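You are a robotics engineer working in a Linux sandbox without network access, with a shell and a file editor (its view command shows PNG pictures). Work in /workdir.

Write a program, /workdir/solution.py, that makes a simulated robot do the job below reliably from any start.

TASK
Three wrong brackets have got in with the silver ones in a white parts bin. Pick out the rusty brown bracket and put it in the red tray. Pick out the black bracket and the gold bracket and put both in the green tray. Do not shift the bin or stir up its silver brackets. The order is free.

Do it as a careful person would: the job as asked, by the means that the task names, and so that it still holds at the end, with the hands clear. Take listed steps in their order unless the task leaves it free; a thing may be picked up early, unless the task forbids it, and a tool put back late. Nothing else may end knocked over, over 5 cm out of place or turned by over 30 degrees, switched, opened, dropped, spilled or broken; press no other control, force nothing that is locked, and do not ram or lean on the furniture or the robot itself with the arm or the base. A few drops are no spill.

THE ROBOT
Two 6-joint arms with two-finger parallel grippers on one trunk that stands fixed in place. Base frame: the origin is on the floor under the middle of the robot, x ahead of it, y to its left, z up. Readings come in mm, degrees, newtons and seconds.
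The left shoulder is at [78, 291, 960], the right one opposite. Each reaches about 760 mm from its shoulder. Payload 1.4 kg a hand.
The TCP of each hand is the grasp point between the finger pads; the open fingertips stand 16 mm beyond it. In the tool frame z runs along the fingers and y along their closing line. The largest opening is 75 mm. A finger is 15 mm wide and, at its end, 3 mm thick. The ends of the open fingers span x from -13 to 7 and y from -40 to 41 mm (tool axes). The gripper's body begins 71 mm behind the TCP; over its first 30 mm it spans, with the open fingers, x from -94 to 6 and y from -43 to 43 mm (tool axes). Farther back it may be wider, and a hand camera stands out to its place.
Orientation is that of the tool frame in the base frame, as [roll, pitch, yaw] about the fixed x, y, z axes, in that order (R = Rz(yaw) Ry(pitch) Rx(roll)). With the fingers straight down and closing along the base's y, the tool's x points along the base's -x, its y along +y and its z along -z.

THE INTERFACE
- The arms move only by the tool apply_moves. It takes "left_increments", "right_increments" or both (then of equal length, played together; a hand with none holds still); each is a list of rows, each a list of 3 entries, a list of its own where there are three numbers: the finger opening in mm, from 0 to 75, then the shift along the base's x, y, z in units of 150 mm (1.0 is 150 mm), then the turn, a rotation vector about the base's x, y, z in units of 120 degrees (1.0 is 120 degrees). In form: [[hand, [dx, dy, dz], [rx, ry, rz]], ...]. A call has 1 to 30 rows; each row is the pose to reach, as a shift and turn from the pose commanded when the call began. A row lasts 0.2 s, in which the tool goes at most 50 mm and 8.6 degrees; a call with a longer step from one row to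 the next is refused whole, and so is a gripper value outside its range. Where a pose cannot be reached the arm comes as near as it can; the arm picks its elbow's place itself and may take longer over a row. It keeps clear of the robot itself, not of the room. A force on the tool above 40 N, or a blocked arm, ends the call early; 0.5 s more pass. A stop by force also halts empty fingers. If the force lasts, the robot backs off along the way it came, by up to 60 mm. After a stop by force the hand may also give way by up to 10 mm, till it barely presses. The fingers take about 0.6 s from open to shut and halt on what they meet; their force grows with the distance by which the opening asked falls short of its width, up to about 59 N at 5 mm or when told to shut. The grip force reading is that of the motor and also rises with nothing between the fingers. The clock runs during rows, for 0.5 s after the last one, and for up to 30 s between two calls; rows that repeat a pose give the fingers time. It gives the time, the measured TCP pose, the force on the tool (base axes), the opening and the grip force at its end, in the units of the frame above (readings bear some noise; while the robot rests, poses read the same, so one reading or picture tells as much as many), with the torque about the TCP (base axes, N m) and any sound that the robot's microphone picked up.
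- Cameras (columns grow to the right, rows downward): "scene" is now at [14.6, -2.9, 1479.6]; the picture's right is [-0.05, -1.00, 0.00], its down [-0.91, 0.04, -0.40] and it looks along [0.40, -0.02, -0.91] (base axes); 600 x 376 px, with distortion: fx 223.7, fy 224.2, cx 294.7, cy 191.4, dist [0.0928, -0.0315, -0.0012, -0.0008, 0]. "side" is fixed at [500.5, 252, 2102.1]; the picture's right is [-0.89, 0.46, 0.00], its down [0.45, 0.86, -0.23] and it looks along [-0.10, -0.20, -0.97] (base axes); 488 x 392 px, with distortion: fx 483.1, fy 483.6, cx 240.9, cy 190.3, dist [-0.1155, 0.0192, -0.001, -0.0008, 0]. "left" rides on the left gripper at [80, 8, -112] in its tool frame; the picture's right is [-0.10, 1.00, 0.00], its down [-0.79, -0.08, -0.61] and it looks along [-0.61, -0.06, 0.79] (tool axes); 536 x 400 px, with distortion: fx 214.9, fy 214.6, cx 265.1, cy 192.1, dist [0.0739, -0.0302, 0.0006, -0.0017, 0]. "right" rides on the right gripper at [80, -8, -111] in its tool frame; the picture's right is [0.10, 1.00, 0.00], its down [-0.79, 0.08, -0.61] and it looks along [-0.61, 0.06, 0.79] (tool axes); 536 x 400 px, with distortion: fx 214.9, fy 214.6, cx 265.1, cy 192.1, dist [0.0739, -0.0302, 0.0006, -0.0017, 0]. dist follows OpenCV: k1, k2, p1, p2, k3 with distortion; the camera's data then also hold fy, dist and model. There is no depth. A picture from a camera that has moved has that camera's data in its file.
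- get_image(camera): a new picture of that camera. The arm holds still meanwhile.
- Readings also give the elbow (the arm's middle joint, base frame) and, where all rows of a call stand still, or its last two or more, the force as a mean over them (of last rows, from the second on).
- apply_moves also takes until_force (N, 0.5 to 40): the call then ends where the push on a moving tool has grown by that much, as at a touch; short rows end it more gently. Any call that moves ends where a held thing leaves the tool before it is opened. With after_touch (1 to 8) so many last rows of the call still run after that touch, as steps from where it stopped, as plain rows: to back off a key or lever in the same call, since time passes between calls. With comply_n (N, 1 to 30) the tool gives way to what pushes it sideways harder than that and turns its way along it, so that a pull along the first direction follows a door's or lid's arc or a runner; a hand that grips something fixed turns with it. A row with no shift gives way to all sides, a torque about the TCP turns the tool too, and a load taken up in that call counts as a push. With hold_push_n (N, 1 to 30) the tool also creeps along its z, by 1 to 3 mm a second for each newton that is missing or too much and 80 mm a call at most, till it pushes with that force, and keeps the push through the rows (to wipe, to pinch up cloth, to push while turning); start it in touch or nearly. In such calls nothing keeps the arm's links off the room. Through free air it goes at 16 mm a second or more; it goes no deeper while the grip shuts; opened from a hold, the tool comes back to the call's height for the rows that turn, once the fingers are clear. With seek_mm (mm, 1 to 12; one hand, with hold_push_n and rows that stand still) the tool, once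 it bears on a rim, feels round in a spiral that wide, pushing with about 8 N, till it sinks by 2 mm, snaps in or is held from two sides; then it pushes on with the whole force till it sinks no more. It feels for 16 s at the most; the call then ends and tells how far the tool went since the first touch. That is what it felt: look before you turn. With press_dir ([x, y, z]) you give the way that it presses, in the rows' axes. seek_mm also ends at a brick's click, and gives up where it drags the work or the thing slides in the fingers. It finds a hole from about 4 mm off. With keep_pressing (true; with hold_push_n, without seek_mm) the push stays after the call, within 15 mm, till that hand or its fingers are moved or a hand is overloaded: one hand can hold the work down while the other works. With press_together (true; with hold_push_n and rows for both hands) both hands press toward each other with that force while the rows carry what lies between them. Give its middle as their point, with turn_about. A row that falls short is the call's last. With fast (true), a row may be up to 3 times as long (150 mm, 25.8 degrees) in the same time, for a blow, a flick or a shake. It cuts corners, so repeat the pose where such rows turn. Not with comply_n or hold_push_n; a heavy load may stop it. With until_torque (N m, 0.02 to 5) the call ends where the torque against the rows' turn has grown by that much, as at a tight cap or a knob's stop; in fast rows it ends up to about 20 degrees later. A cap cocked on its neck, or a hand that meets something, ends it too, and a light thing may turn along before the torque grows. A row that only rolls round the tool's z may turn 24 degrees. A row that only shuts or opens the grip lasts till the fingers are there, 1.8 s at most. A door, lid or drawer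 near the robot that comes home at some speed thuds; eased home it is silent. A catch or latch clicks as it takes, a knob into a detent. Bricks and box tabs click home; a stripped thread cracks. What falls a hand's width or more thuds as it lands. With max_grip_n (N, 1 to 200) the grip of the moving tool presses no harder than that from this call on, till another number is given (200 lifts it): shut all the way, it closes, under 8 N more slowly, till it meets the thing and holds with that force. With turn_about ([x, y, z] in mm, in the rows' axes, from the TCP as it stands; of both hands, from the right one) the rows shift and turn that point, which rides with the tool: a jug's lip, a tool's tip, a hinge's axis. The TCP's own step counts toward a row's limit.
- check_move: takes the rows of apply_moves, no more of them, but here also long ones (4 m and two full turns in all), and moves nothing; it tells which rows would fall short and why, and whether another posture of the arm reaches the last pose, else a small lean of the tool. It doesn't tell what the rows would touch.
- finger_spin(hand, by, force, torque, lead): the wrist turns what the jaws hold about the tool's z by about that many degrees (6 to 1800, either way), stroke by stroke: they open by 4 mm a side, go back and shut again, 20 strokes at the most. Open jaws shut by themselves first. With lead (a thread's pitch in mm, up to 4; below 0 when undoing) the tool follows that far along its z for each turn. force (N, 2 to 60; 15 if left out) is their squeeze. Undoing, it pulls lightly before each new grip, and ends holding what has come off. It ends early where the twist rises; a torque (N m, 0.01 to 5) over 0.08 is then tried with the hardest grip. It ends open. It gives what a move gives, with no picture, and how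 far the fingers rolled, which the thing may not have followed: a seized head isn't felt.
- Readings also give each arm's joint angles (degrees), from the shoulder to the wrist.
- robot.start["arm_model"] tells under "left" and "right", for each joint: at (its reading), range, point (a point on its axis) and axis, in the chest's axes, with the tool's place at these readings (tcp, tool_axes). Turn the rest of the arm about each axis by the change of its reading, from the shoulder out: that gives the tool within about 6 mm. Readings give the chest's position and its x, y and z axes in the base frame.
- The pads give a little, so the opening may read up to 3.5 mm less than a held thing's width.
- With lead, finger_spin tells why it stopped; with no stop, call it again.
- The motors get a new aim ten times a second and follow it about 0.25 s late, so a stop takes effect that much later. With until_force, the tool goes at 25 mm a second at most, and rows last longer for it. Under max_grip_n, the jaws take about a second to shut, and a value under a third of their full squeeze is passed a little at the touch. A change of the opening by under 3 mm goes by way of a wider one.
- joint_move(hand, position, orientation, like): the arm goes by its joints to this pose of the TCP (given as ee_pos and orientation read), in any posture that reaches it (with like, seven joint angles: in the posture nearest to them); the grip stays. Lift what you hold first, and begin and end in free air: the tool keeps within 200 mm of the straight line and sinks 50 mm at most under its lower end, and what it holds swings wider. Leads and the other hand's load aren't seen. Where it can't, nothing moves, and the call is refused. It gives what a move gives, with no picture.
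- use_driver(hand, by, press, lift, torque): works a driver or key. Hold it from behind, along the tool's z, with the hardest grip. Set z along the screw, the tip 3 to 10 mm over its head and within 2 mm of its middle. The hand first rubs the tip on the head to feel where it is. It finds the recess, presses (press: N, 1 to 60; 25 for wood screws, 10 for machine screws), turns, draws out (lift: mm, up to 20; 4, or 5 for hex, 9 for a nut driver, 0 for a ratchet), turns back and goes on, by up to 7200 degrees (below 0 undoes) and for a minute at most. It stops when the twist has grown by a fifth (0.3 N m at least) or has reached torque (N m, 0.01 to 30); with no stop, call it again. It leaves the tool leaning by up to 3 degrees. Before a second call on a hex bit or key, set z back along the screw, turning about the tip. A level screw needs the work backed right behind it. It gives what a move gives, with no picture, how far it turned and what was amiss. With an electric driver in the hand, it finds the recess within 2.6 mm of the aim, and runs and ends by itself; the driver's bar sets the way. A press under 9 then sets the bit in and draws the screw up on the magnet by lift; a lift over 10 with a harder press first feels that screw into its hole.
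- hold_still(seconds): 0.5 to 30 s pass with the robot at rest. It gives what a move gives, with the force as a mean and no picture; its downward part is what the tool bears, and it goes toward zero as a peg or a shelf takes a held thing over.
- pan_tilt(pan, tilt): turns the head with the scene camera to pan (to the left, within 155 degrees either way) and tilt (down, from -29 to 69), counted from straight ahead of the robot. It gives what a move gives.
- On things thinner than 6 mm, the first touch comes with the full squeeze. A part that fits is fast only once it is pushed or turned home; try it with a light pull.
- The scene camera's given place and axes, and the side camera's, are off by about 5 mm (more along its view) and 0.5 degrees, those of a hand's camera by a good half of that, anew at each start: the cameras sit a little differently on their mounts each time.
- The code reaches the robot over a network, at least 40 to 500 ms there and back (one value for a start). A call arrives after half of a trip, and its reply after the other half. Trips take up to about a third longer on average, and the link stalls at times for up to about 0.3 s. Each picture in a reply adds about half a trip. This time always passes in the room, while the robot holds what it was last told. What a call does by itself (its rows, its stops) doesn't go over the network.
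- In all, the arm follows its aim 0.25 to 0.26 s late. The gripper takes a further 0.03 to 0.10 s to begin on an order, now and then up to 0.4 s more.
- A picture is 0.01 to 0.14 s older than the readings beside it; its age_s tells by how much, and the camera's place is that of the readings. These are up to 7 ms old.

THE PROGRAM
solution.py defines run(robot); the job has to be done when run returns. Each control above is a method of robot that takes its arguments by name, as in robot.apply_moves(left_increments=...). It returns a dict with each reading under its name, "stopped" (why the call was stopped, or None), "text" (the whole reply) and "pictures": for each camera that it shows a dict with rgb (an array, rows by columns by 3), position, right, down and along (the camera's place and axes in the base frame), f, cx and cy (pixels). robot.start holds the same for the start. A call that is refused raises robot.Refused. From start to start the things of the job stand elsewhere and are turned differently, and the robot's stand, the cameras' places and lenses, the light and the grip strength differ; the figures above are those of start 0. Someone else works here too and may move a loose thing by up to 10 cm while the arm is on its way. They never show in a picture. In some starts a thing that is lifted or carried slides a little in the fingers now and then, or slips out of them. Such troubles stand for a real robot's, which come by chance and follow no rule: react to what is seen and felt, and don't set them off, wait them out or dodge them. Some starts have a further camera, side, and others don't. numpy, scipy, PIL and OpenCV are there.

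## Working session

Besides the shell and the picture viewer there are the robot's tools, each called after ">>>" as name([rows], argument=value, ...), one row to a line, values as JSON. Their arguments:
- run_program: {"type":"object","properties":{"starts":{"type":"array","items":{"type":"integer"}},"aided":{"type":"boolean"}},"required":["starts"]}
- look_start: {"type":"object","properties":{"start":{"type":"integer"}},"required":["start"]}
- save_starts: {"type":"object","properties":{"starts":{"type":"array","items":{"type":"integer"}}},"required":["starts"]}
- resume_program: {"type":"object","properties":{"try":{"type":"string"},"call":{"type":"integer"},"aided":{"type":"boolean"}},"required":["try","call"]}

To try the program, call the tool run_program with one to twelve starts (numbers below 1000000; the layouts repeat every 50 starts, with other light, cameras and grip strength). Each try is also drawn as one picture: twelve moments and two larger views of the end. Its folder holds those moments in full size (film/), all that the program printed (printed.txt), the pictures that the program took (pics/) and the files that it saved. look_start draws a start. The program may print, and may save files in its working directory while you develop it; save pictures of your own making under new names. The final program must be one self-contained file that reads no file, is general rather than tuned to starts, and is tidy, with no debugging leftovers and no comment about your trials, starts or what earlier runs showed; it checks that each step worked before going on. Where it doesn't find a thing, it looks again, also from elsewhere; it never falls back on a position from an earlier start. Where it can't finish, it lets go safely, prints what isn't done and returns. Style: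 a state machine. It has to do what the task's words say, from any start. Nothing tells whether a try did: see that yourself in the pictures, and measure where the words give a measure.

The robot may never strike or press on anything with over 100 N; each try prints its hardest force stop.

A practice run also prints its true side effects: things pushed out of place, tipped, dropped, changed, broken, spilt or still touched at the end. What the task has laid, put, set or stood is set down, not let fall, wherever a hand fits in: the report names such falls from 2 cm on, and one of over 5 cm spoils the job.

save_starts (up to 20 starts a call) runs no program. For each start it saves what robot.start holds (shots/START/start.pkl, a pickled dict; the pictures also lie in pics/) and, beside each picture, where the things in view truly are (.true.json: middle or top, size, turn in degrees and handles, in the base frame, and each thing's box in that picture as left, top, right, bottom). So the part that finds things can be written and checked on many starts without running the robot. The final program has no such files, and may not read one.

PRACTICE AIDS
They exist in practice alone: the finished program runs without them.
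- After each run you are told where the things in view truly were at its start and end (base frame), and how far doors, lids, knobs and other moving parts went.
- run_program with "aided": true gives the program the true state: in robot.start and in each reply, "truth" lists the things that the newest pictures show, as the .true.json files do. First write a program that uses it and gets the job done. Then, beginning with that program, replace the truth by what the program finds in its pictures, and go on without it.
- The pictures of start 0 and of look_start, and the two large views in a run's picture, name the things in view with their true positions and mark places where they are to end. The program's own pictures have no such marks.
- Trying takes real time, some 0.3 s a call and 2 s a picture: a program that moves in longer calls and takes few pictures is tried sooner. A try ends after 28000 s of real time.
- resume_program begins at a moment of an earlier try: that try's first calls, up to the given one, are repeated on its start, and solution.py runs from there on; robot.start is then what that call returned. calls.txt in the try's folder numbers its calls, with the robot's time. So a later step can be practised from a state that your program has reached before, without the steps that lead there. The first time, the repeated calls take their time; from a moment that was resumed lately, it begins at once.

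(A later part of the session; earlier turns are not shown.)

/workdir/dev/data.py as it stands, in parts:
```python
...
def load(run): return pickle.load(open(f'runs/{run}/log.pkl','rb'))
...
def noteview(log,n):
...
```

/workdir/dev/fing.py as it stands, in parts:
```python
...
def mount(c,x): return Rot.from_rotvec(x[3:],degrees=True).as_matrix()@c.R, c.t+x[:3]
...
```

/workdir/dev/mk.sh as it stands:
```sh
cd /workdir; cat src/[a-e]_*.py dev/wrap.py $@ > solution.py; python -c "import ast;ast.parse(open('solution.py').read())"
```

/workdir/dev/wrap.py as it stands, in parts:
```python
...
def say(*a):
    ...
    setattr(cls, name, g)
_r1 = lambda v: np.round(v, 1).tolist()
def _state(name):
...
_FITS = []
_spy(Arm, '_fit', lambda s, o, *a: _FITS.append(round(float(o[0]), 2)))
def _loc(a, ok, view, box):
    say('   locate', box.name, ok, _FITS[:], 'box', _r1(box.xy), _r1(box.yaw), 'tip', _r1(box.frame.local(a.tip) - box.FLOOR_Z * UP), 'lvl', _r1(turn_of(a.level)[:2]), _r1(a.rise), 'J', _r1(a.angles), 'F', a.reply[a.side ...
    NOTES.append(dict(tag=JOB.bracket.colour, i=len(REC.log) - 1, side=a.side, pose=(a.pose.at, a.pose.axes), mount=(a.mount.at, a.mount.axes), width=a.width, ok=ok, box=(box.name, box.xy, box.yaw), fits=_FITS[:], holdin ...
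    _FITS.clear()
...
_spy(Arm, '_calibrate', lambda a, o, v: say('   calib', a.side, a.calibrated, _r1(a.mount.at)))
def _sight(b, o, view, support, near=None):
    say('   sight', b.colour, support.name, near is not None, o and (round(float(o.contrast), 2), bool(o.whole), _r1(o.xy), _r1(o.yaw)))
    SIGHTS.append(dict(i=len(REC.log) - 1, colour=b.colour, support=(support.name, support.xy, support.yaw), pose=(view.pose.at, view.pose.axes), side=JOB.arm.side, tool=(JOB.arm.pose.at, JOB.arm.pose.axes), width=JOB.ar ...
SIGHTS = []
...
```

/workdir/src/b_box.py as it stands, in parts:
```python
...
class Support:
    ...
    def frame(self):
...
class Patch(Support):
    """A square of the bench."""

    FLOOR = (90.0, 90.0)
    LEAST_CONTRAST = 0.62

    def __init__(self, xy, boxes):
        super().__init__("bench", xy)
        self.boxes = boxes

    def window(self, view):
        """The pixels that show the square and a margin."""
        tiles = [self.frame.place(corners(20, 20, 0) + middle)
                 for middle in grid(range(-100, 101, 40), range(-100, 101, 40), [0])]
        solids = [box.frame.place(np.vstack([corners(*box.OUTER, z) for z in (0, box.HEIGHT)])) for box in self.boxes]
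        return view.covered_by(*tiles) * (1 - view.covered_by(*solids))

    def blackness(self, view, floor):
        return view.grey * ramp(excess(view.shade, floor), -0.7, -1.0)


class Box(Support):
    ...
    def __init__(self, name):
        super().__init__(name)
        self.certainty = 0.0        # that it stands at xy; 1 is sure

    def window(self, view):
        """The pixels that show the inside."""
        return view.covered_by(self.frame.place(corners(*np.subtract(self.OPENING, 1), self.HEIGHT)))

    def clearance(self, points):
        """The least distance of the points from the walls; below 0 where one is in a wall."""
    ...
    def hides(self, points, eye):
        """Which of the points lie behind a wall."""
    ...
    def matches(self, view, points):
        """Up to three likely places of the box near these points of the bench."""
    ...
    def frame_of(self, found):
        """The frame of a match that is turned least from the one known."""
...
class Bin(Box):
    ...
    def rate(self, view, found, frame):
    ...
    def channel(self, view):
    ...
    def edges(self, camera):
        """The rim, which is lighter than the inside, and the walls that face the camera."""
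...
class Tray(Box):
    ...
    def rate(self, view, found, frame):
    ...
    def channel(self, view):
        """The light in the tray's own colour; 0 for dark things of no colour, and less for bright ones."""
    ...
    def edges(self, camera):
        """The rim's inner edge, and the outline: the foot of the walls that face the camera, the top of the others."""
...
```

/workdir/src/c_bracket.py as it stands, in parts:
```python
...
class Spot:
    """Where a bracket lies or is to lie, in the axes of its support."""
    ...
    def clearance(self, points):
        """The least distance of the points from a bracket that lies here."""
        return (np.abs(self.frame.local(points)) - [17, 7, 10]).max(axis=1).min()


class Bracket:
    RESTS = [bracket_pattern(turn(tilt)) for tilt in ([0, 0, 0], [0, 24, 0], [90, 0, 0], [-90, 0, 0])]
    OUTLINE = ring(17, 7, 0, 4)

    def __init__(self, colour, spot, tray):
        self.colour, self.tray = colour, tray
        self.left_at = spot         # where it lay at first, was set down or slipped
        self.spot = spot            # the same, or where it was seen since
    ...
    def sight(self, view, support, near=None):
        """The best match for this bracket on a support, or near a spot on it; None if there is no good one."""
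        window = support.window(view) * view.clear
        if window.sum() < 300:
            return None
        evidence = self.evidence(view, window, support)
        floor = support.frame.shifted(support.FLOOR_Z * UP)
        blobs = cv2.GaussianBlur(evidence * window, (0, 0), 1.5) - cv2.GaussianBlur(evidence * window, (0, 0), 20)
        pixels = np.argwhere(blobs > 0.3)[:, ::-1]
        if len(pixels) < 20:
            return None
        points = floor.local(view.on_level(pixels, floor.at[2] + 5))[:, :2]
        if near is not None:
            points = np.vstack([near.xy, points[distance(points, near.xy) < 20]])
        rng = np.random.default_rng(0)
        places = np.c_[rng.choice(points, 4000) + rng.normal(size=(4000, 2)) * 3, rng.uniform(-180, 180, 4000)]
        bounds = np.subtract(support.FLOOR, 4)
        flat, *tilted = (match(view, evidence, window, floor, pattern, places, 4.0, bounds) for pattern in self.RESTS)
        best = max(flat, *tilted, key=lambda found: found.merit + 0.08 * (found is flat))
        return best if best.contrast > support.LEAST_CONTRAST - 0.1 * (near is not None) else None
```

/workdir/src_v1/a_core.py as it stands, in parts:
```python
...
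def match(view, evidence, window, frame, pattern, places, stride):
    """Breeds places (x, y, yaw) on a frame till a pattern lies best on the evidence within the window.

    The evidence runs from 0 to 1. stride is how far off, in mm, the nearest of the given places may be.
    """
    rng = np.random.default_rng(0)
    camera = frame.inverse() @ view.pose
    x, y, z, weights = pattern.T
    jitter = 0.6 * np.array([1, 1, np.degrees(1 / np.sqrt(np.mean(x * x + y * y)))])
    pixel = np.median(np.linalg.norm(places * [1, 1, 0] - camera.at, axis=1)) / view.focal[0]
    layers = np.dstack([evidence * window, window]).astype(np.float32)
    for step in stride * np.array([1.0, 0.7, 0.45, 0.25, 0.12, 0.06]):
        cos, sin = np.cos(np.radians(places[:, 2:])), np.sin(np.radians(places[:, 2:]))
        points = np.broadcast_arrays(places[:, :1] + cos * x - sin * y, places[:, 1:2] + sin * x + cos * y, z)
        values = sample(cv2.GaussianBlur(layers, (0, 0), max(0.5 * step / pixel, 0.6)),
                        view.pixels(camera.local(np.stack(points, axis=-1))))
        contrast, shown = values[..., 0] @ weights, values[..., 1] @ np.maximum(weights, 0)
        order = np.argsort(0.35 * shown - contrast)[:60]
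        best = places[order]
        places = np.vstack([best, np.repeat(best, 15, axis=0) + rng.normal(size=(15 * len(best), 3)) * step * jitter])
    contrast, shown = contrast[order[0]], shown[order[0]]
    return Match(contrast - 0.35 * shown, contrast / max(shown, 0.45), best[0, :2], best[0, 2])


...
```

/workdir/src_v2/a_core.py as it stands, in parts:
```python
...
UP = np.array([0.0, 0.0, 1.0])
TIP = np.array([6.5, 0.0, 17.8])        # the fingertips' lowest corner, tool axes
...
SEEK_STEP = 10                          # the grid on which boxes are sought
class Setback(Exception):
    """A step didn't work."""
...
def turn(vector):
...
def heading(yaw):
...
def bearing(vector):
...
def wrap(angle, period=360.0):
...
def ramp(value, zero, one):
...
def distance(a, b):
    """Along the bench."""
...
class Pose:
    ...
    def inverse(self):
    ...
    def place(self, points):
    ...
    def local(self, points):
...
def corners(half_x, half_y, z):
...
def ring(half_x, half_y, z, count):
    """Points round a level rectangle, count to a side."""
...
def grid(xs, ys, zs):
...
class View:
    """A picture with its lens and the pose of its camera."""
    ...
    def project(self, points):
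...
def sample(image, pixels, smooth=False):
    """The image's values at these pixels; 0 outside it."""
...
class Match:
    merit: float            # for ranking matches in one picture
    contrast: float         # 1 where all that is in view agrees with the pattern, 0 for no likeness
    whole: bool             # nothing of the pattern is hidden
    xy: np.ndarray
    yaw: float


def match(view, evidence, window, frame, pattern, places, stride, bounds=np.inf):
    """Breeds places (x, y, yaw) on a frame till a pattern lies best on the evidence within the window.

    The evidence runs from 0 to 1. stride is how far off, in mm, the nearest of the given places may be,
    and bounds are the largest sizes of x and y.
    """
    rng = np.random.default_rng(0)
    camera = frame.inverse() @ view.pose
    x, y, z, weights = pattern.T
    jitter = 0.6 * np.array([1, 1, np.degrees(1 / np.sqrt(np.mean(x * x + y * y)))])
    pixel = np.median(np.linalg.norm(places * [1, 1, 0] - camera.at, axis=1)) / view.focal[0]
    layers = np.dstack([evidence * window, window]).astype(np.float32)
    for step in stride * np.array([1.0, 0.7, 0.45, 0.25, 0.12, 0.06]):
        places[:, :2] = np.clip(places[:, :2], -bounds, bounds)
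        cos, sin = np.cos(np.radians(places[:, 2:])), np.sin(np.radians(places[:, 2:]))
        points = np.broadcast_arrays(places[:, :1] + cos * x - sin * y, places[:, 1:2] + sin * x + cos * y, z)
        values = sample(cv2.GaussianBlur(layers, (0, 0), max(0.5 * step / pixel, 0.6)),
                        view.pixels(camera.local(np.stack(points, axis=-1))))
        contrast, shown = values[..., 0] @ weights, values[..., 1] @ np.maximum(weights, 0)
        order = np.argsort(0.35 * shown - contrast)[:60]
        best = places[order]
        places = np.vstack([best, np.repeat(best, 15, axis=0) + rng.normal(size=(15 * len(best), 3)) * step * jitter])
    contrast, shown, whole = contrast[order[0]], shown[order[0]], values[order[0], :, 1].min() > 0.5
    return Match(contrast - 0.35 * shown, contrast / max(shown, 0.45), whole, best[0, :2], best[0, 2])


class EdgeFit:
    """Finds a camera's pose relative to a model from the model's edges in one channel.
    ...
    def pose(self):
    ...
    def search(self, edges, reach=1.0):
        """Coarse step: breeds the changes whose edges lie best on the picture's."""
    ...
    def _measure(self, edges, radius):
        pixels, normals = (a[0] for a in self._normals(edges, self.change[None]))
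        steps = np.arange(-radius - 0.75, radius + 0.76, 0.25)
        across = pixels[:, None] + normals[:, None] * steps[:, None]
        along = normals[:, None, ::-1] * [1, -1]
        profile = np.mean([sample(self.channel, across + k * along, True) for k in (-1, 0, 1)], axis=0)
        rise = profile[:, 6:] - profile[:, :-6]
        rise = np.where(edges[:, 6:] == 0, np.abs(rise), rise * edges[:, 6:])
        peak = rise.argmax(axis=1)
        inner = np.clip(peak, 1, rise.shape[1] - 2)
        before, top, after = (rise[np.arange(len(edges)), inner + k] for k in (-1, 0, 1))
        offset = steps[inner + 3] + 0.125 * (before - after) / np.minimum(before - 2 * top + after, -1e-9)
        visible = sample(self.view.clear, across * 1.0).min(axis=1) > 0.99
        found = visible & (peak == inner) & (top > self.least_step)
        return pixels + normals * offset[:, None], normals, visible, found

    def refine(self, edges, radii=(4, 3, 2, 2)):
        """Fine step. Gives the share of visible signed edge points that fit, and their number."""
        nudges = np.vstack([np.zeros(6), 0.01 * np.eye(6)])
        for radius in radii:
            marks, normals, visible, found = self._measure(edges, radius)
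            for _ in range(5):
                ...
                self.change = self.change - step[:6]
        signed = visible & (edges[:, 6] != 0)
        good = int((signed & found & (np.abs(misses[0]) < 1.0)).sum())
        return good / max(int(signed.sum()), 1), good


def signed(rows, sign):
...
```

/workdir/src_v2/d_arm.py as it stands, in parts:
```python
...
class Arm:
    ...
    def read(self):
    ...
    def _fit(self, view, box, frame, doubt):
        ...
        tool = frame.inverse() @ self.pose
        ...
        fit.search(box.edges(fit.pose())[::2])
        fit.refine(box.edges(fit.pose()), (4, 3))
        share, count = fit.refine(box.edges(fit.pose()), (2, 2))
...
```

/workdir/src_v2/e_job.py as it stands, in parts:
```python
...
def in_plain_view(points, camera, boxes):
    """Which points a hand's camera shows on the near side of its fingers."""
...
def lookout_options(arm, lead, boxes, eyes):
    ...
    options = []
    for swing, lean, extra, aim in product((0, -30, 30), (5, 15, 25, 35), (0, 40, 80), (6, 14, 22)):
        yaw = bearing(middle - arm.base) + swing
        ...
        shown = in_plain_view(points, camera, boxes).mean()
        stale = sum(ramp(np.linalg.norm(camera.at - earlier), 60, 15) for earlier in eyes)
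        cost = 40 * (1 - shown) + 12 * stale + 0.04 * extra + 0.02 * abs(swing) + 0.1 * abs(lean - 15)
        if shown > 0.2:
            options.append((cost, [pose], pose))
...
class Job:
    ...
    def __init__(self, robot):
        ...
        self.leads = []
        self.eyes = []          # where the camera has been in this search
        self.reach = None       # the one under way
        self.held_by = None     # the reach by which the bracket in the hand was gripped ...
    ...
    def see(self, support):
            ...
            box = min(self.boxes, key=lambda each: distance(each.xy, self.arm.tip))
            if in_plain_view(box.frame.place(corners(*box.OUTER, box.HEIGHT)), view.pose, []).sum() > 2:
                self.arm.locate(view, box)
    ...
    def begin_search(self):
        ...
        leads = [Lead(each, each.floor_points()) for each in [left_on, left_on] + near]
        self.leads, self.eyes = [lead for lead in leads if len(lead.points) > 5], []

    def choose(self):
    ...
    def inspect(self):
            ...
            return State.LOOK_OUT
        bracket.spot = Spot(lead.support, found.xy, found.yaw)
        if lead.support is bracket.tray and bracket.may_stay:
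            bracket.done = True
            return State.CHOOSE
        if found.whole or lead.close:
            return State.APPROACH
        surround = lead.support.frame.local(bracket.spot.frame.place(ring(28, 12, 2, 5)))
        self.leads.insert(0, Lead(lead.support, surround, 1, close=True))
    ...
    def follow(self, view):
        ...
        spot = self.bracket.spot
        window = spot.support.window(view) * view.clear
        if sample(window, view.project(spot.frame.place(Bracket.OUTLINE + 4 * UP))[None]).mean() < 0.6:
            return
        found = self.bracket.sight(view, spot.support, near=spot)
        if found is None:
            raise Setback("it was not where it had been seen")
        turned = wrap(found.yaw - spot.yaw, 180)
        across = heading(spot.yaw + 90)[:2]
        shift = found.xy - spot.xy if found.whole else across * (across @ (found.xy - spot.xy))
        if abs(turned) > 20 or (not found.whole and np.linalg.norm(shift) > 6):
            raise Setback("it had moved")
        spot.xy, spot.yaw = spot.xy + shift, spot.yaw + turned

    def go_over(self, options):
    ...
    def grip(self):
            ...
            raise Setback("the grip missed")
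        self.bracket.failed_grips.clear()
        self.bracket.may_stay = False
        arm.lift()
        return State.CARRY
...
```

```bash
cd /workdir && cat > dev/t32.py <<'EOF'
from data import *
import os
def sg(e): return e[e[:,6]!=0]
def variants(v,b,tool,mount,doubt):
    out=[]
    base = EdgeFit(v, b.channel(v), tool @ mount, tool.at, doubt*np.array([9, 9, 5, 2.5, 2.5, 3.5]), b.LEAST_STEP)
    base.search(b.edges(base.pose())[::2]); c0=base.change.copy()
    for k in 'ABCD':
        fit=base; fit.change=c0.copy()
        E=lambda: b.edges(fit.pose())
        if k=='A': fit.refine(E(),(4,3)); r=fit.refine(E(),(2,2))
        if k=='B': fit.refine(sg(E()),(6,4,3)); r=fit.refine(E(),(1,1))
        if k=='C': fit.refine(sg(E()),(6,4,3)); r=fit.refine(sg(E()),(2,2))
        if k=='D': fit.refine(sg(E()),(4,3)); r=fit.refine(sg(E()),(2,2))
        t=fit.pose()@mount.inverse()
        out.append((r[0],t.place(TIP),t))
    return out
res=[]
rng=np.random.default_rng(0)
for run in sys.argv[2:]:
    log,N,S=load(run)
    for n in N:
        if n['box'][0]!='bin': continue
        v,b=noteview(log,n); tool=b.frame.inverse()@Pose(*n['pose']); mount=Pose(*n['mount'])
        high=tool.place(TIP)[2]>95
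        doubt=1 if high else 0.3
        d=rng.normal(size=6)*np.array([9, 9, 5, 2.5, 2.5, 3.5])*doubt*0.7*n['ok']
        t0=Pose(tool.at+d[:3],turn(d[3:])@tool.axes)
        o=variants(v,b,t0,mount,doubt)
        res.append((run,n['i'],high,n['ok'],tool.place(TIP),[(x[0],x[1]) for x in o]))
pickle.dump(res,open(f'/tmp/t32_{sys.argv[1]}.pkl','wb'))
EOF
export PYTHONPATH=$PYTHONPATH:dev; R=($(ls runs | grep -E '^01[34]')); (python dev/t32.py a ${R[@]:0:9} & python dev/t32.py b ${R[@]:9}; wait)
cat > dev/t33.py <<'EOF'
import pickle,numpy as np
np.set_printoptions(suppress=True,precision=2,linewidth=200)
res=pickle.load(open('/tmp/t32_a.pkl','rb'))+pickle.load(open('/tmp/t32_b.pkl','rb'))
for high in (True,False):
    R=[r for r in res if r[2]==high]
    for k in range(len(R[0][5])):
        s=np.array([r[5][k][0] for r in R]); d=np.array([r[5][k][1]-r[4] for r in R]); ok=s>0.85
        print(high,'ABCDEF'[k],len(s),'fail',(s<0.65).sum(),'weak',(s<0.85).sum(),'mean %.3f'%s[ok].mean(),'bias',d[ok].mean(0),'sd',d[ok].std(0),'max',np.abs(d[ok]).max(0))
EOF
python dev/t33.py
```

```text
True A 153 fail 5 weak 10 mean 0.987 bias [-0.08 -0.06 -0.07] sd [0.27 0.27 0.44] max [1.9  1.76 4.36]
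True B 153 fail 1 weak 5 mean 0.985 bias [-0.04 -0.06 -0.2 ] sd [0.61 0.58 0.56] max [5.3  4.45 4.31]
True C 153 fail 1 weak 3 mean 0.990 bias [ 0.07  0.03 -0.6 ] sd [0.71 0.62 0.68] max [5.   4.07 4.01]
True D 153 fail 1 weak 2 mean 0.992 bias [ 0.05  0.02 -0.59] sd [0.68 0.58 0.65] max [5.01 4.08 4.  ]
False A 174 fail 0 weak 9 mean 0.947 bias [ 0.    0.   -0.04] sd [0.08 0.05 0.1 ] max [0.34 0.2  0.45]
False B 174 fail 0 weak 17 mean 0.935 bias [ 0.06  0.03 -0.15] sd [0.24 0.1  0.3 ] max [1.07 0.39 2.32]
False C 174 fail 0 weak 1 mean 0.962 bias [ 0.62  0.07 -0.56] sd [0.43 0.13 0.35] max [1.52 0.36 2.62]
False D 174 fail 0 weak 1 mean 0.966 bias [ 0.64  0.08 -0.5 ] sd [0.37 0.11 0.23] max [1.51 0.36 2.62]
```

```bash
cd /workdir && grep -l "seek" dev/*.py; cat > dev/t34.py <<'EOF'
# twin / seek test on logged surveys
from data import *
from summ import truth
import json
points = grid(range(-100, 800, SEEK_STEP), range(-900, 900, SEEK_STEP), [0])[:, :2]
for run in sys.argv[1:]:
    log,N,S=load(run)
    first=[n for n in N if n['box'][0]=='bin' and n['ok']][0]
    out=[]
    for n,k,o in log[:N[0]['i']]:
        if n=='get_image' and k['camera'] in('scene','side'):
            v=View(o['pictures'][k['camera']]); b=Bin('bin')
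            pts=points[distance(points,first['box'][1])<60]
            for f in b.matches(v,pts)[:1]:
                rs=[]
                for twin in (0,90):
                    fr=b.frame_of(f)@Pose(np.zeros(3),turn(twin*UP)); rs.append((round(wrap(bearing(fr.axes[:,0])-first['box'][2],180)),round(float(b.rate(v,f,fr)),2)))
                out.append((k['camera'],rs))
    print(run,out,flush=True)
EOF
export PYTHONPATH=$PYTHONPATH:dev; R=($(ls runs | grep -E '^01[34]')); python dev/t34.py ${R[@]} > /tmp/tw_old.txt
python - <<'EOF'
import re
p='/workdir/src/a_core.py'; s=open(p).read()
s=s.replace('''        rise = profile[:, 6:] - profile[:, :-6]
        rise = np.where(edges[:, 6:] == 0, np.abs(rise), rise * edges[:, 6:])
''','''        rise = (profile[:, 6:] - profile[:, :-6]) * edges[:, 6:]
''')
s=s.replace('''        visible = sample(self.view.clear, across * 1.0).min(axis=1) > 0.99
''','''        visible = sample(self.view.clear, across).min(axis=1) > 0.99
''')
s=s.replace('''        """Fine step. Gives the share of visible signed edge points that fit, and their number."""
        nudges =''','''        """Fine step, on the signed edges. Gives the share of their visible points that fit, and the number of those."""
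        edges = edges[edges[:, 6] != 0]
        nudges =''')
s=s.replace('''        signed = visible & (edges[:, 6] != 0)
        good = int((signed & found & (np.abs(misses[0]) < 1.0)).sum())
        return good / max(int(signed.sum()), 1), good
''','''        good = int((found & (np.abs(misses[0]) < 1.0)).sum())
        return good / max(int(visible.sum()), 1), good
''')
s=s.replace("def refine(self, edges, radii=(4, 3, 2, 2)):","def refine(self, edges, radii):")
open(p,'w').write(s)
EOF
python dev/t34.py ${R[@]} > /tmp/tw_new.txt; paste -d'\n' /tmp/tw_old.txt /tmp/tw_new.txt
```

```text
dev/rep.py
dev/wrap.py
013_start51 [('scene', [(0, 1.11), (-90, 0.87)])]
013_start51 [('scene', [(0, 1.11), (-90, 0.87)])]
013_start52 [('scene', [(-2, 1.11), (88, 0.61)])]
013_start52 [('scene', [(-2, 1.11), (88, 0.61)])]
013_start55 [('scene', [(-1, 1.11), (89, 0.62)])]
013_start55 [('scene', [(-1, 1.11), (89, 0.61)])]
013_start65 [('scene', [(0, 1.11), (90, 0.78)])]
013_start65 [('scene', [(0, 1.11), (90, 0.84)])]
013_start74 [('scene', [(3, 1.11), (-87, 0.77)])]
013_start74 [('scene', [(3, 1.11), (-87, 0.8)])]
013_start89 [('scene', [(89, 0.61), (-1, 1.11)])]
013_start89 [('scene', [(89, 0.7), (-1, 1.11)])]
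014_start100 [('scene', [(-3, 1.11), (87, 0.61)])]
014_start100 [('scene', [(-3, 1.11), (87, 0.71)])]
014_start103 [('scene', [(-1, 1.11), (89, 0.71)])]
014_start103 [('scene', [(-1, 1.11), (89, 0.77)])]
014_start104 [('scene', [(4, 1.11), (-86, 0.88)])]
014_start104 [('scene', [(4, 1.11), (-86, 0.88)])]
014_start106 [('scene', [(-1, 1.11), (89, 0.72)])]
014_start106 [('scene', [(-1, 1.11), (89, 0.72)])]
014_start107 [('scene', [(0, 1.11), (90, 0.61)])]
014_start107 [('scene', [(0, 1.11), (90, 0.61)])]
014_start109 [('scene', [(-2, 1.11), (88, 0.7)])]
014_start109 [('scene', [(-2, 1.11), (88, 0.62)])]
014_start112 [('scene', [(-4, 1.11), (86, 0.82)])]
014_start112 [('scene', [(-4, 1.11), (86, 0.72)])]
014_start113 [('scene', [(-2, 1.11), (88, 0.61)])]
014_start113 [('scene', [(-2, 1.11), (88, 0.61)])]
014_start114 [('scene', [(-1, 1.11), (89, 0.61)])]
014_start114 [('scene', [(-1, 1.11), (89, 0.72)])]
014_start116 [('scene', [(-2, 1.11), (88, 0.61)])]
014_start116 [('scene', [(-2, 1.11), (88, 0.71)])]
014_start124 [('scene', [(4, 1.11), (-86, 0.61)])]
014_start124 [('scene', [(4, 1.11), (-86, 0.61)])]
014_start139 [('scene', [(0, 1.11), (-90, 0.71)])]
014_start139 [('scene', [(0, 1.11), (-90, 0.75)])]
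```

```bash
cd /workdir && cat >> dev/t33.py <<'EOF'
for r in res:
    s,tip=r[5][3]
    if s<0.85 or np.abs(tip-r[4]).max()>1.8: print(r[0],r[1],r[2],r[3],r[4],tip-r[4],[round(float(x[0]),2) for x in r[5]])
EOF
python dev/t33.py | tail -n +9
```

```text
013_start55 43 True True [-10.96 -50.4  109.84] [ 0.1  -2.3  -1.33] [0.87, 1.0, 1.0, 1.0]
013_start55 54 False True [-25.47 -27.64  41.86] [ 1.94  0.15 -0.53] [0.79, 0.84, 0.85, 0.85]
013_start65 44 True True [-23.52 -35.29 109.35] [-0.01  7.31  3.2 ] [0.66, 0.63, 0.65, 0.62]
013_start89 58 False True [25.99 27.37 51.35] [-0.98 -0.24 -2.62] [1.0, 0.97, 0.99, 0.99]
013_start89 206 True False [  3.3  -12.24 110.25] [ 2.46 -2.72  1.46] [0.55, 0.99, 1.0, 1.0]
013_start89 222 True True [-29.    -5.94 192.95] [-1.88  1.76 -2.82] [0.78, 0.91, 0.95, 0.95]
013_start89 289 True True [221.38  43.84 142.61] [-2.49 -0.57 -1.39] [0.98, 1.0, 0.98, 0.98]
013_start89 318 True True [191.15  63.2  189.58] [-2.25  2.15 -1.79] [0.94, 0.95, 0.94, 0.94]
014_start100 35 True True [-13.44  40.41 106.6 ] [ 0.4  -0.79 -1.92] [0.95, 0.96, 1.0, 1.0]
014_start100 63 True False [-18.04 -38.99 109.44] [ 1.22  0.1  -2.91] [0.53, 1.0, 1.0, 1.0]
014_start112 13 True False [-30.24  28.19 110.14] [-5.01 -4.08 -1.87] [0.49, 0.99, 1.0, 1.0]
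014_start112 25 True True [-32.25  22.08 114.2 ] [-2.13  0.17 -4.  ] [0.99, 0.99, 1.0, 1.0]
014_start113 37 True True [-29.53  34.94 110.22] [0.1  8.04 4.05] [0.78, 0.99, 0.98, 0.78]
014_start114 71 True True [-15.86  22.88 107.72] [ 0.46 -0.73 -1.9 ] [0.91, 0.92, 0.97, 0.96]
014_start114 78 True True [-15.03  18.58 111.08] [ 0.05 -0.64 -1.82] [0.92, 0.94, 0.97, 0.97]
014_start114 94 True True [-13.33  19.37 110.41] [ 0.28 -0.77 -1.93] [0.94, 0.95, 0.97, 0.97]
```

```bash
cd /workdir && python - <<'EOF'
def sub(p,a,b,n=1):
    s=open(p).read(); assert s.count(a)==n,(p,a,s.count(a)); open(p,'w').write(s.replace(a,b))
A,B,C,D,E=['/workdir/src/'+f for f in ('a_core.py','b_box.py','c_bracket.py','d_arm.py','e_job.py')]
sub(D,"fit.refine(box.edges(fit.pose()), (4, 3))","fit.refine(box.edges(fit.pose()), (6, 4, 3))")
# rim
sub(B,'''    LEAST_CONTRAST = 0.62

''','''    LEAST_CONTRAST = 0.62
    rim = np.empty((0, 3))

''')
sub(B,'''        self.certainty = 0.0        # that it stands at xy; 1 is sure

''','''        self.certainty = 0.0        # that it stands at xy; 1 is sure

    @property
    def rim(self):
        return self.frame.place(corners(*self.OUTER, self.HEIGHT))

''')
sub(E,"in_plain_view(box.frame.place(corners(*box.OUTER, box.HEIGHT)), view.pose, [])","in_plain_view(box.rim, view.pose, [])")
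sub(E,'''        stale = sum(ramp(np.linalg.norm(camera.at - earlier), 60, 15) for earlier in eyes)
        cost = 40 * (1 - shown) + 12 * stale + 0.04 * extra + 0.02 * abs(swing) + 0.1 * abs(lean - 15)
''','''        cut_off = sum(y < -0.85 * z for _, y, z in camera.local(lead.support.rim))
        stale = sum(ramp(np.linalg.norm(camera.at - earlier), 60, 15) for earlier in eyes)
        cost = 40 * (1 - shown) + 3 * cut_off + 12 * stale + 0.04 * extra + 0.02 * abs(swing) + 0.1 * abs(lean - 15)
''')
sub(E,"product((0, -30, 30), (5, 15, 25, 35), (0, 40, 80), (6, 14, 22))","product((0, -30, 30), (-5, 5, 15, 25, 35), (0, 40, 80), (6, 14, 22))")
# eyes persist until a grip succeeds
sub(E,"        self.leads, self.eyes = [lead for lead in leads if len(lead.points) > 5], []\n","        self.leads = [lead for lead in leads if len(lead.points) > 5]\n")
sub(E,"        self.eyes = []          # where the camera has been in this search\n","        self.eyes = []          # where the camera has looked out from since the last pick\n")
sub(E,'''        self.bracket.failed_grips.clear()
''','''        self.bracket.failed_grips.clear()
        self.eyes.clear()
''')
EOF
export PYTHONPATH=$PYTHONPATH:dev; R=($(ls runs | grep -E '^01[34]')); (python dev/rep.py ${R[@]:0:9} > /tmp/r1.txt & python dev/rep.py ${R[@]:9} > /tmp/r2.txt; wait); cat /tmp/r1.txt /tmp/r2.txt | grep -v '==' | cut -c1-230; cat /tmp/r1.txt /tmp/r2.txt | grep '==' | awk '{k=$3; n[k]+=$4; s[k]+=$4*$6; if(!(k in m)||$8<m[k])m[k]=$8} END{for(k in n)print k,n[k],s[k]/n[k],m[k]}'
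```

```text
013_start51 54 l green tray True [0.86] old [0.95] box [468.7 314.1] -45.2 tip [-15.7 -18.  105.9] d [-6.9  2.  -3.9] lvl [-0.7  4. ] -5.9 0.3s
013_start51 57 l green tray True [0.79, 0.78, 0.78] old [0.9] box [468.  315.5] -44.9 tip [-30.4  -6.  100.8] d [-4.4  2.4 -4.4] lvl [-1.2  5. ] -5.4 1.0s
013_start51 67 l green tray True [0.91] old [0.96] box [468.6 312.6] -45.2 tip [-27.2  -8.4 100.2] d [-3.4  0.2 -3.9] lvl [-0.9  4.4] -6.0 0.3s
013_start51 84 l green tray True [0.94] old [0.93] box [468.5 311.7] -45.2 tip [ 18.6  -2.9 103.3] d [-4.2  1.6 -1. ] lvl [-0.5  4.9] -6.9 0.3s
013_start51 92 l green tray True [0.95] old [0.91] box [468.3 308.4] -45.3 tip [ 23.3   4.1 101. ] d [-3.6  1.7 -0.4] lvl [-0.6  5.1] -7.6 0.3s
013_start52 51 l bin True [0.83, 0.84] old [0.78, 0.77] box [492.2 -51. ] -1.1 tip [-24.9 -29.4   1.3] d [ 1.8  0.2 -0.6] lvl [3.9 4.9] -16.0 0.7s
013_start52 56 l green tray True [0.98] old [0.98] box [531.1 146.9] 10.6 tip [ 18.3   1.8 105. ] d [-0.2  3.8  0.1] lvl [0.5 5.3] -14.7 0.3s
013_start52 58 l green tray True [0.84, 0.84] old [0.95] box [528.2 143.4] 10.4 tip [22.6  2.1 39. ] d [ 0.   0.1 -0. ] lvl [0.4 5.5] -13.1 0.6s
013_start52 60 l green tray True [0.77, 0.77] old [0.95] box [527.9 142.8] 10.8 tip [21.2 -6.1 39.1] d [ 0.4  0.4 -0.3] lvl [0.5 5.5] -13.7 0.6s
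013_start52 62 l green tray True [0.75, 0.75] old [1.0] box [528.4 145.2] 10.9 tip [19.6 -7.1 15.8] d [ 0.7 -0.1 -0.2] lvl [0.7 5.6] -13.5 0.6s
013_start52 88 l green tray True [0.92] old [0.84, 0.84, 0.84, 0.72] box [530.4 144.3] 10.6 tip [-26.8   1.9 104.3] d [-0.4 -4.  -5.1] lvl [1.2 5.2] -12.0 0.3s
013_start52 90 l green tray True [0.92] old [1.0] box [527.3 140.1] 10.4 tip [-20.4   0.7  31.8] d [ 3.  -0.2 -1.7] lvl [1.3 4.7] -11.6 0.3s
013_start52 92 l green tray True [0.85] old [1.0] box [527.9 142.8] 10.7 tip [-23.7  -2.7  11.2] d [ 3.1 -0.1 -1.1] lvl [1.7 4.5] -10.8 0.3s
013_start52 98 l green tray True [1.0] old [0.9] box [530.2 143.4] 10.6 tip [-24.2   1.6 102.1] d [-0.5 -3.9 -4.2] lvl [1.3 5.2] -12.0 0.3s
013_start55 29 r red tray True [0.82, 0.82] old [0.94] box [ 448.6 -212.1] 32.9 tip [-3.7 -1.1 35. ] d [ 2.2 -0.2 -1.5] lvl [-0.7  0. ] 2.5 0.6s
013_start55 59 l green tray True [0.95] old [0.89] box [646.2 171.4] -33.3 tip [ 15.7  -5.6 108.6] d [-8.3  1.8  2.4] lvl [ 0.7 -1.2] 2.0 0.3s
013_start55 61 l green tray True [0.79, 0.8] old [0.8, 0.74] box [644.6 173.9] -33.5 tip [12.8  7.5 36.1] d [-0.2 -0.1  0.3] lvl [1.5 0.6] 0.7 0.6s
013_start55 63 l green tray True [0.75, 0.75] old [0.72, 0.71] box [643.  170.8] -34.3 tip [17.9 11.1 37.7] d [ 0.3  0.3 -0.4] lvl [1.4 0.3] 1.2 0.6s
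013_start55 65 l green tray True [0.82, 0.82] old [0.76, 0.76] box [643.4 170.9] -33.8 tip [22.3  5.9 38.7] d [-0.3 -0.5  0.1] lvl [1.2 0.6] 1.3 0.6s
013_start55 67 l green tray True [0.75, 0.76] old [0.84, 0.84] box [644.5 171.4] -34.5 tip [18.7  4.3 17.8] d [-1.3 -1.7  0.8] lvl [1.7 0.1] 1.5 0.6s
013_start55 71 l green tray True [0.93] old [0.57, 0.71, 0.77, 0.84] box [644.2 170.7] -33.7 tip [ 21.1   4.7 100. ] d [ 3.9 -4.9 -0.1] lvl [ 1.5 -1. ] -0.3 0.3s
013_start55 98 l green tray True [0.79, 0.79] old [0.9] box [643.  170.3] -34.4 tip [-23.9   0.4  16.9] d [ 0.3  0.6 -0.4] lvl [0.2 0.1] 1.1 0.6s
013_start65 38 l red tray True [0.99] old [0.97] box [449.8 -86. ] 65.7 tip [ -0.1   1.  104.9] d [-0.9 -3.1 -0.7] lvl [3.6 2.8] -7.3 0.3s
013_start74 27 r red tray True [0.81, 0.79] old [0.88] box [ 565.4 -201.6] -10.1 tip [-0.9 -0.5 33.6] d [-0.3 -0.9  0.4] lvl [0.1 0.9] -1.8 0.7s
013_start74 29 r red tray True [0.8, 0.81] old [0.98] box [ 566.4 -199.8] -9.9 tip [-3.6 -4.9 13.5] d [-0.  -1.1 -0. ] lvl [-1.2  0.9] -1.5 0.7s
013_start74 54 l green tray True [0.92] old [0.72, 0.72, 0.72] box [342.4 260.5] 5.3 tip [-24.5   3.1 107.5] d [-8.2 -1.5  4.6] lvl [ 0.5 -2.5] 4.2 0.3s
013_start74 56 l green tray True [1.0] old [0.56, 0.84] box [342.1 258.2] 5.1 tip [-31.7   1.7  39.8] d [-13.6  -6.3   4.8] lvl [ 0.1 -2.6] 4.3 0.3s
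013_start74 58 l green tray True [1.0] old [0.8, 0.87] box [342.  259.7] 5.3 tip [-37.8  -7.1  40.2] d [-11.8  -7.8   0.7] lvl [-0.2 -2.7] 3.1 0.3s
013_start74 60 l green tray True [0.97] old [0.81, 0.84] box [332.3 260.4] 5.9 tip [-26.5  -8.3  14.8] d [-5.9 -0.2  0.7] lvl [-0.4 -2.8] 3.2 0.3s
013_start74 62 l green tray True [0.99] old [0.17, 0.8] box [331.5 260.8] 5.9 tip [-28.9  -0.5  14.2] d [-3.5  1.4  5.5] lvl [-0.5 -2.8] 2.0 0.3s
013_start74 64 l green tray True [0.99] old [0.74, 0.72] box [331.8 259.9] 5.7 tip [-26.3   3.1  21.3] d [-4.  -0.3  6.9] lvl [-0.6 -2.8] 2.4 0.3s
013_start74 68 l green tray True [1.0] old [0.02, 0.69, 0.82, 0.42] box [332.8 260. ] 5.7 tip [-29.6   0.3 113.2] d [ 7.5 -6.2  3.2] lvl [-0.9 -2.7] 3.9 0.3s
013_start74 89 l green tray True [0.97] old [0.66, 0.79] box [332.5 259.4] 5.7 tip [20.3  1.9 14.9] d [18.2  0.2 -1. ] lvl [-0.4 -2.7] 6.2 0.3s
013_start74 94 l green tray True [1.0] old [0.91] box [333.9 260.7] 5.9 tip [ 38.1  -1.7 102.3] d [ 2.7  3.2 -2.5] lvl [-0.2 -2.6] 6.0 0.3s
013_start74 97 l green tray True [0.99] old [0.97] box [332.3 258.5] 6.0 tip [ 23.1   4.9 101.1] d [ 3.9  3.5 -3.2] lvl [-0.9 -2.3] 4.6 0.3s
013_start74 101 l green tray True [0.94] old [0.68, 0.78] box [332.7 258.7] 5.6 tip [19.4  1.7 14.2] d [20.  -2.1 -5.9] lvl [-0.3 -2.6] 6.1 0.3s
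013_start74 106 l green tray True [0.99] old [0.82, 0.97, 0.97] box [333.6 260.3] 5.7 tip [37.8 -4.4 97.4] d [ 3.5  0.2 -1.9] lvl [ 0.1 -2.6] 5.1 0.3s
013_start74 113 l green tray True [0.92] old [0.74, 0.83] box [332.7 258.8] 5.6 tip [20.5  1.1 14.1] d [20.5 -3.7 -7.1] lvl [-0.3 -2.5] 6.1 0.3s
013_start74 118 l green tray True [1.0] old [0.97] box [333.7 260.3] 5.8 tip [37.9 -5.5 97. ] d [12.  -2.  -9.2] lvl [-0.1 -2.7] 5.8 0.3s
013_start74 120 l green tray True [0.85] old [0.95] box [332.7 260.2] 5.7 tip [32.2 -1.6 26.2] d [12.4 -3.3 -8.5] lvl [-0.6 -2.7] 5.5 0.3s
013_start74 122 l green tray True [0.89] old [0.72, 0.73] box [332.8 259.7] 6.0 tip [30.7 -2.5  7.6] d [14.5 -0.5 -5.7] lvl [-1.3 -2.7] 5.6 0.3s
013_start74 124 l green tray True [0.87] old [0.7, 0.69] box [335.5 259.5] 5.7 tip [30.8  0.5 10.2] d [11.3 -0.3 -5.6] lvl [-1. -3.] 5.3 0.3s
013_start74 128 l green tray True [1.0] old [0.81, 0.85, 0.85, 0.47] box [341.9 262.6] 6.8 tip [25.  -2.  99.8] d [16.6  2.6 -6.1] lvl [-0.1 -2.8] 5.1 0.3s
013_start89 12 r bin True [1.0] old [0.34, 0.34, 1.0, 0.34] box [ 332.1 -301.1] -45.5 tip [-24.4  66.6  66.3] d [ 2.3 10.8 -9.7] lvl [0.3 0.8] 0.3 0.4s
014_start103 55 l green tray True [0.83, 0.83] old [np.float64(0.83), np.float64(0.83)] box [440.  357.4] -15.3 tip [-24.6  -0.3  37.6] d [ 0.  0. -0.] lvl [-0.5  2.5] 0.2 0.6s
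014_start109 10 r bin True [0.87] old [np.float64(0.97)] box [450.8  65. ] 0.6 tip [-42.5 -18.5  72.4] d [ 3.4  0.1 -2.2] lvl [4.4 2. ] 2.8 0.4s
014_start109 34 r red tray True [0.84, 0.84] old [np.float64(0.84), np.float64(0.84)] box [ 520.6 -186.3] -66.4 tip [ 0.6 -0.1 11. ] d [ 0. -0.  0.] lvl [ 2.4 -2.9] 8.8 0.6s
014_start109 36 r red tray True [0.81, 0.81] old [np.float64(0.81), np.float64(0.81)] box [ 520.5 -186. ] -66.3 tip [ 0.   4.5 13.9] d [-0. -0.  0.] lvl [ 2.4 -2.9] 8.8 0.6s
014_start112 13 r bin True [1.0] old [np.float64(0.49), np.float64(0.49), np.float64(0.57), np.float64(0.05), np.float64(0.53)] box [449.8  93.6] 4.3 tip [-35.3  24.1  68.3] d [-5.  -4.1 -1.8] lvl [-3.1  5.3] -11.3 0.3s
014_start112 25 r bin True [1.0] old [np.float64(0.62), np.float64(0.68), np.float64(0.65)] box [449.7  93.4] 4.4 tip [-34.4  22.3  70. ] d [-2.1  0.3 -4.2] lvl [-3.   5.2] -10.9 0.3s
014_start112 69 l green tray True [0.83, 0.84] old [np.float64(0.83), np.float64(0.84)] box [420.4 287.6] -71.8 tip [-21.8  -7.2  14. ] d [ 0.  0. -0.] lvl [-1.2 -0.5] 1.0 0.6s
014_start113 28 r red tray True [0.81, 0.81] old [np.float64(0.81), np.float64(0.81)] box [ 459.6 -159.8] 42.3 tip [-3.3 -4.5 15.3] d [-0.  0.  0.] lvl [-1.1  5.2] -10.9 0.6s
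014_start114 110 l green tray True [0.8, 0.83] old [np.float64(0.8), np.float64(0.8)] box [562.6 105.4] -38.9 tip [21.4  7.1 38.5] d [-0.6 -0.6  0.2] lvl [ 1.2 -0. ] -0.4 0.6s
bin 320 0.973187 0.84
red 75 0.942933 0.81
green 165 0.939939 0.75
```

```bash
cd /workdir && cat > dev/sub.py <<'EOF'
def sub(p,a,b,n=1):
    s=open(p).read(); assert s.count(a)==n,(p,a,s.count(a)); open(p,'w').write(s.replace(a,b))
A,B,C,D,E=['/workdir/src/'+f for f in ('a_core.py','b_box.py','c_bracket.py','d_arm.py','e_job.py')]
EOF
export PYTHONPATH=$PYTHONPATH:dev; python - <<'EOF'
from sub import *
sub(A,'''    whole: bool             # nothing of the pattern is hidden
''','')
sub(A,'''    contrast, shown, whole = contrast[order[0]], shown[order[0]], values[order[0], :, 1].min() > 0.5
    return Match(contrast - 0.35 * shown, contrast / max(shown, 0.45), whole, best[0, :2], best[0, 2])
''','''    contrast, shown = contrast[order[0]], shown[order[0]]
    return Match(contrast - 0.35 * shown, contrast / max(shown, 0.45), best[0, :2], best[0, 2])
''')
sub(C,'''        return (np.abs(self.frame.local(points)) - [17, 7, 10]).max(axis=1).min()
''','''        return (np.abs(self.frame.local(points)) - [17, 7, 10]).max(axis=1).min()

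    def shown(self, view, margin=0.0):
        """The share of its outline, widened by a margin, that neither a wall nor the hand hides."""
        outline = np.vstack([ring(17 + margin, 7 + margin, z, 4) for z in (1, 9)])
        return sample(self.support.window(view) * view.clear, view.project(self.frame.place(outline))[None]).mean()

    def shows_whole(self, view):
        return self.shown(view, 3.0) > 0.97
''')
sub(C,'''        """The best match for this bracket on a support, or near a spot on it; None if there is no good one."""''',
'''        """The spot where this bracket lies on a support, or near a spot on it; None if it isn't seen there."""''')
sub(C,'''        return best if best.contrast > support.LEAST_CONTRAST - 0.1 * (near is not None) else None
''','''        if best.contrast < support.LEAST_CONTRAST - 0.1 * (near is not None):
            return None
        return Spot(support, best.xy, best.yaw)
''')
sub(E,'''        bracket.spot = Spot(lead.support, found.xy, found.yaw)
''','''        bracket.spot = found
''')
sub(E,"        if found.whole or lead.close:","        if lead.close or found.shows_whole(view):")
sub(E,"lead.support.frame.local(bracket.spot.frame.place(ring(28, 12, 2, 5)))","lead.support.frame.local(found.frame.place(ring(28, 12, 2, 5)))")
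sub(E,'''        window = spot.support.window(view) * view.clear
        if sample(window, view.project(spot.frame.place(Bracket.OUTLINE + 4 * UP))[None]).mean() < 0.6:
            return
''','''        if spot.shown(view) < 0.6:
            return
''')
sub(E,'''        turned = wrap(found.yaw - spot.yaw, 180)
        across = heading(spot.yaw + 90)[:2]
        shift = found.xy - spot.xy if found.whole else across * (across @ (found.xy - spot.xy))
        if abs(turned) > 20 or (not found.whole and np.linalg.norm(shift) > 6):
            raise Setback("it had moved")
        spot.xy, spot.yaw = spot.xy + shift, spot.yaw + turned
''','''        along, across, _ = spot.frame.local(found.frame.at)
        turned, whole = wrap(found.yaw - spot.yaw, 180), found.shows_whole(view)
        if abs(turned) > 20 or (not whole and (abs(along) > 12 or abs(across) > 6)):
            raise Setback("it had moved")
        spot.xy = found.xy if whole else spot.xy + across * heading(spot.yaw + 90)[:2]
        spot.yaw += turned
''')
s=open('dev/wrap.py').read()
s=s.replace('''def _sight(b, o, view, support, near=None):
    say('   sight', b.colour, support.name, near is not None, o and (round(float(o.contrast), 2), bool(o.whole), _r1(o.xy), _r1(o.yaw)))''','''_M = []
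_match = match
def match(*a, **k):
    o = _match(*a, **k); _M.append(o); return o
def _sight(b, o, view, support, near=None):
    c = [m.contrast for m in _M[-4:] if o is None or m.xy is o.xy]; _M.clear(); c = round(float(max(c + [0])), 2); w = o and bool(o.shows_whole(view))
    say('   sight', b.colour, support.name, near is not None, c, o and (w, _r1(o.xy), _r1(o.yaw)))''')
s=s.replace("found=o and (o.contrast, o.whole, o.xy, o.yaw)","found=o and (c, w, o.xy, o.yaw)")
s=s.replace("_FITS.append(round(float(o[0]), 2))","_FITS.append(float(round(float(o[0]), 2)))")
s=s.replace("def _loc(a, ok, view, box):\n","def _loc(a, ok, view, box):\n    _M.clear()\n")
s=s.replace("_r1 = lambda","round = lambda v, n=None, _r=round: _r(float(v), n)\n_r1 = lambda")
open('dev/wrap.py','w').write(s)
EOF
grep -n "round(" src/*.py | grep -v np.round; cat dev/t25.py
```

```text
# sight of each colour in every located view: present (error against the known spot) and absent (contrast)
from data import *
import os
Support.LEAST_CONTRAST=Patch.LEAST_CONTRAST=0
import data; exec(os.environ.get("X",""))
HOME={'rusty':27,'black':0,'gold':-27}; colours=sys.argv[1].split(','); P=[];A=[]
for run in sys.argv[2:]:
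    log,N,S=load(run)
    if os.path.exists(f'/tmp/rep_{run}.pkl'): N=pickle.load(open(f'/tmp/rep_{run}.pkl','rb'))
    gone=set(); placed=set(); last=None
    for n in N:
        if n['holding']: gone.add(n['tag'])
        if last and last['holding'] and not n['holding']: placed.add(last['tag'])
        last=n
        if not n['ok'] or n['holding']: continue
        v,b=noteview(log,n); tip=b.frame.local(Pose(*n['pose']).place(TIP))[2]-b.FLOOR_Z
        if tip<8: continue
        for c in colours:
            isbin=b.name=='bin'
            there=c not in gone if isbin else c in placed and (c=='rusty')==b.red
            if isbin and there and c!=n['tag'] and n['width']<70: continue
            if not there and n['width']<70 and isbin: continue
            f=Bracket(c,None,None).sight(v,b); con=f.contrast if f else 0
            if there:
                e=(min((f.xy*k-[-24,HOME[c]] for k in (1,-1)),key=np.linalg.norm) if isbin else np.zeros(2)) if f else np.array([99,99]); dy=wrap(f.yaw,180) if f and isbin else 0
                P.append((c,b.name,con,abs(e[1]),abs(e[0]) if f and f.whole else 0,abs(dy)))
                if con<0.65 or abs(e[1])>2 or abs(dy)>6 or (f.whole and abs(e[0])>3): print('there ',run,n['i'],c,b.name,'%.2f'%con,e,'%.0f'%dy,f and f.whole,'tip %.0f'%tip)
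            else:
                A.append((c,b.name,con))
                if con>0.35: print('absent',run,n['i'],c,b.name,'%.2f'%con,f.xy)
for k in sorted(set(p[:2] for p in P)):
    a=np.array([p[2:] for p in P if p[:2]==k]); print('THERE',k,len(a),'contrast min %.2f p10 %.2f mean %.2f'%(a[:,0].min(),np.percentile(a[:,0],10),a[:,0].mean()),'err across, along, yaw mean',a[:,1:].mean(0),'max',a[:,1:].max(0))
for k in sorted(set(p[:2] for p in A)):
    a=np.array([p[2] for p in A if p[:2]==k]); print('ABSENT',k,len(a),'max %.2f'%a.max())
```

```bash
cd /workdir && sh dev/mk.sh && cat dev/summ.py
```

```text
import pickle, json, glob, numpy as np
def truth(s):
    T={}
    out=[]
    for f in sorted(glob.glob(f'shots/{s}/pics/*.true.json')):
        for t in json.load(open(f))['things']:
            k=(t['name'],tuple(t['centre']))
            if k not in T: T[k]=t; out.append(t)
    return out
if __name__=='__main__':
  for s in range(30,40):
    st=pickle.load(open(f'shots/{s}/start.pkl','rb'))
    print('---',s,list(st['pictures']),st['left_ee_pos'],st['right_ee_pos'],st['chest position'],st['head pan, tilt'])
    T=truth(s)
    for t in sorted(T,key=lambda t:t['name']):
        if t['name']!='steel bracket': print('   ',t['name'],t['centre'],t['size'],t['yaw'],t['tilt'],t['foot_top_z'])
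    print('    steel',sum(t['name']=='steel bracket' for t in T))
```

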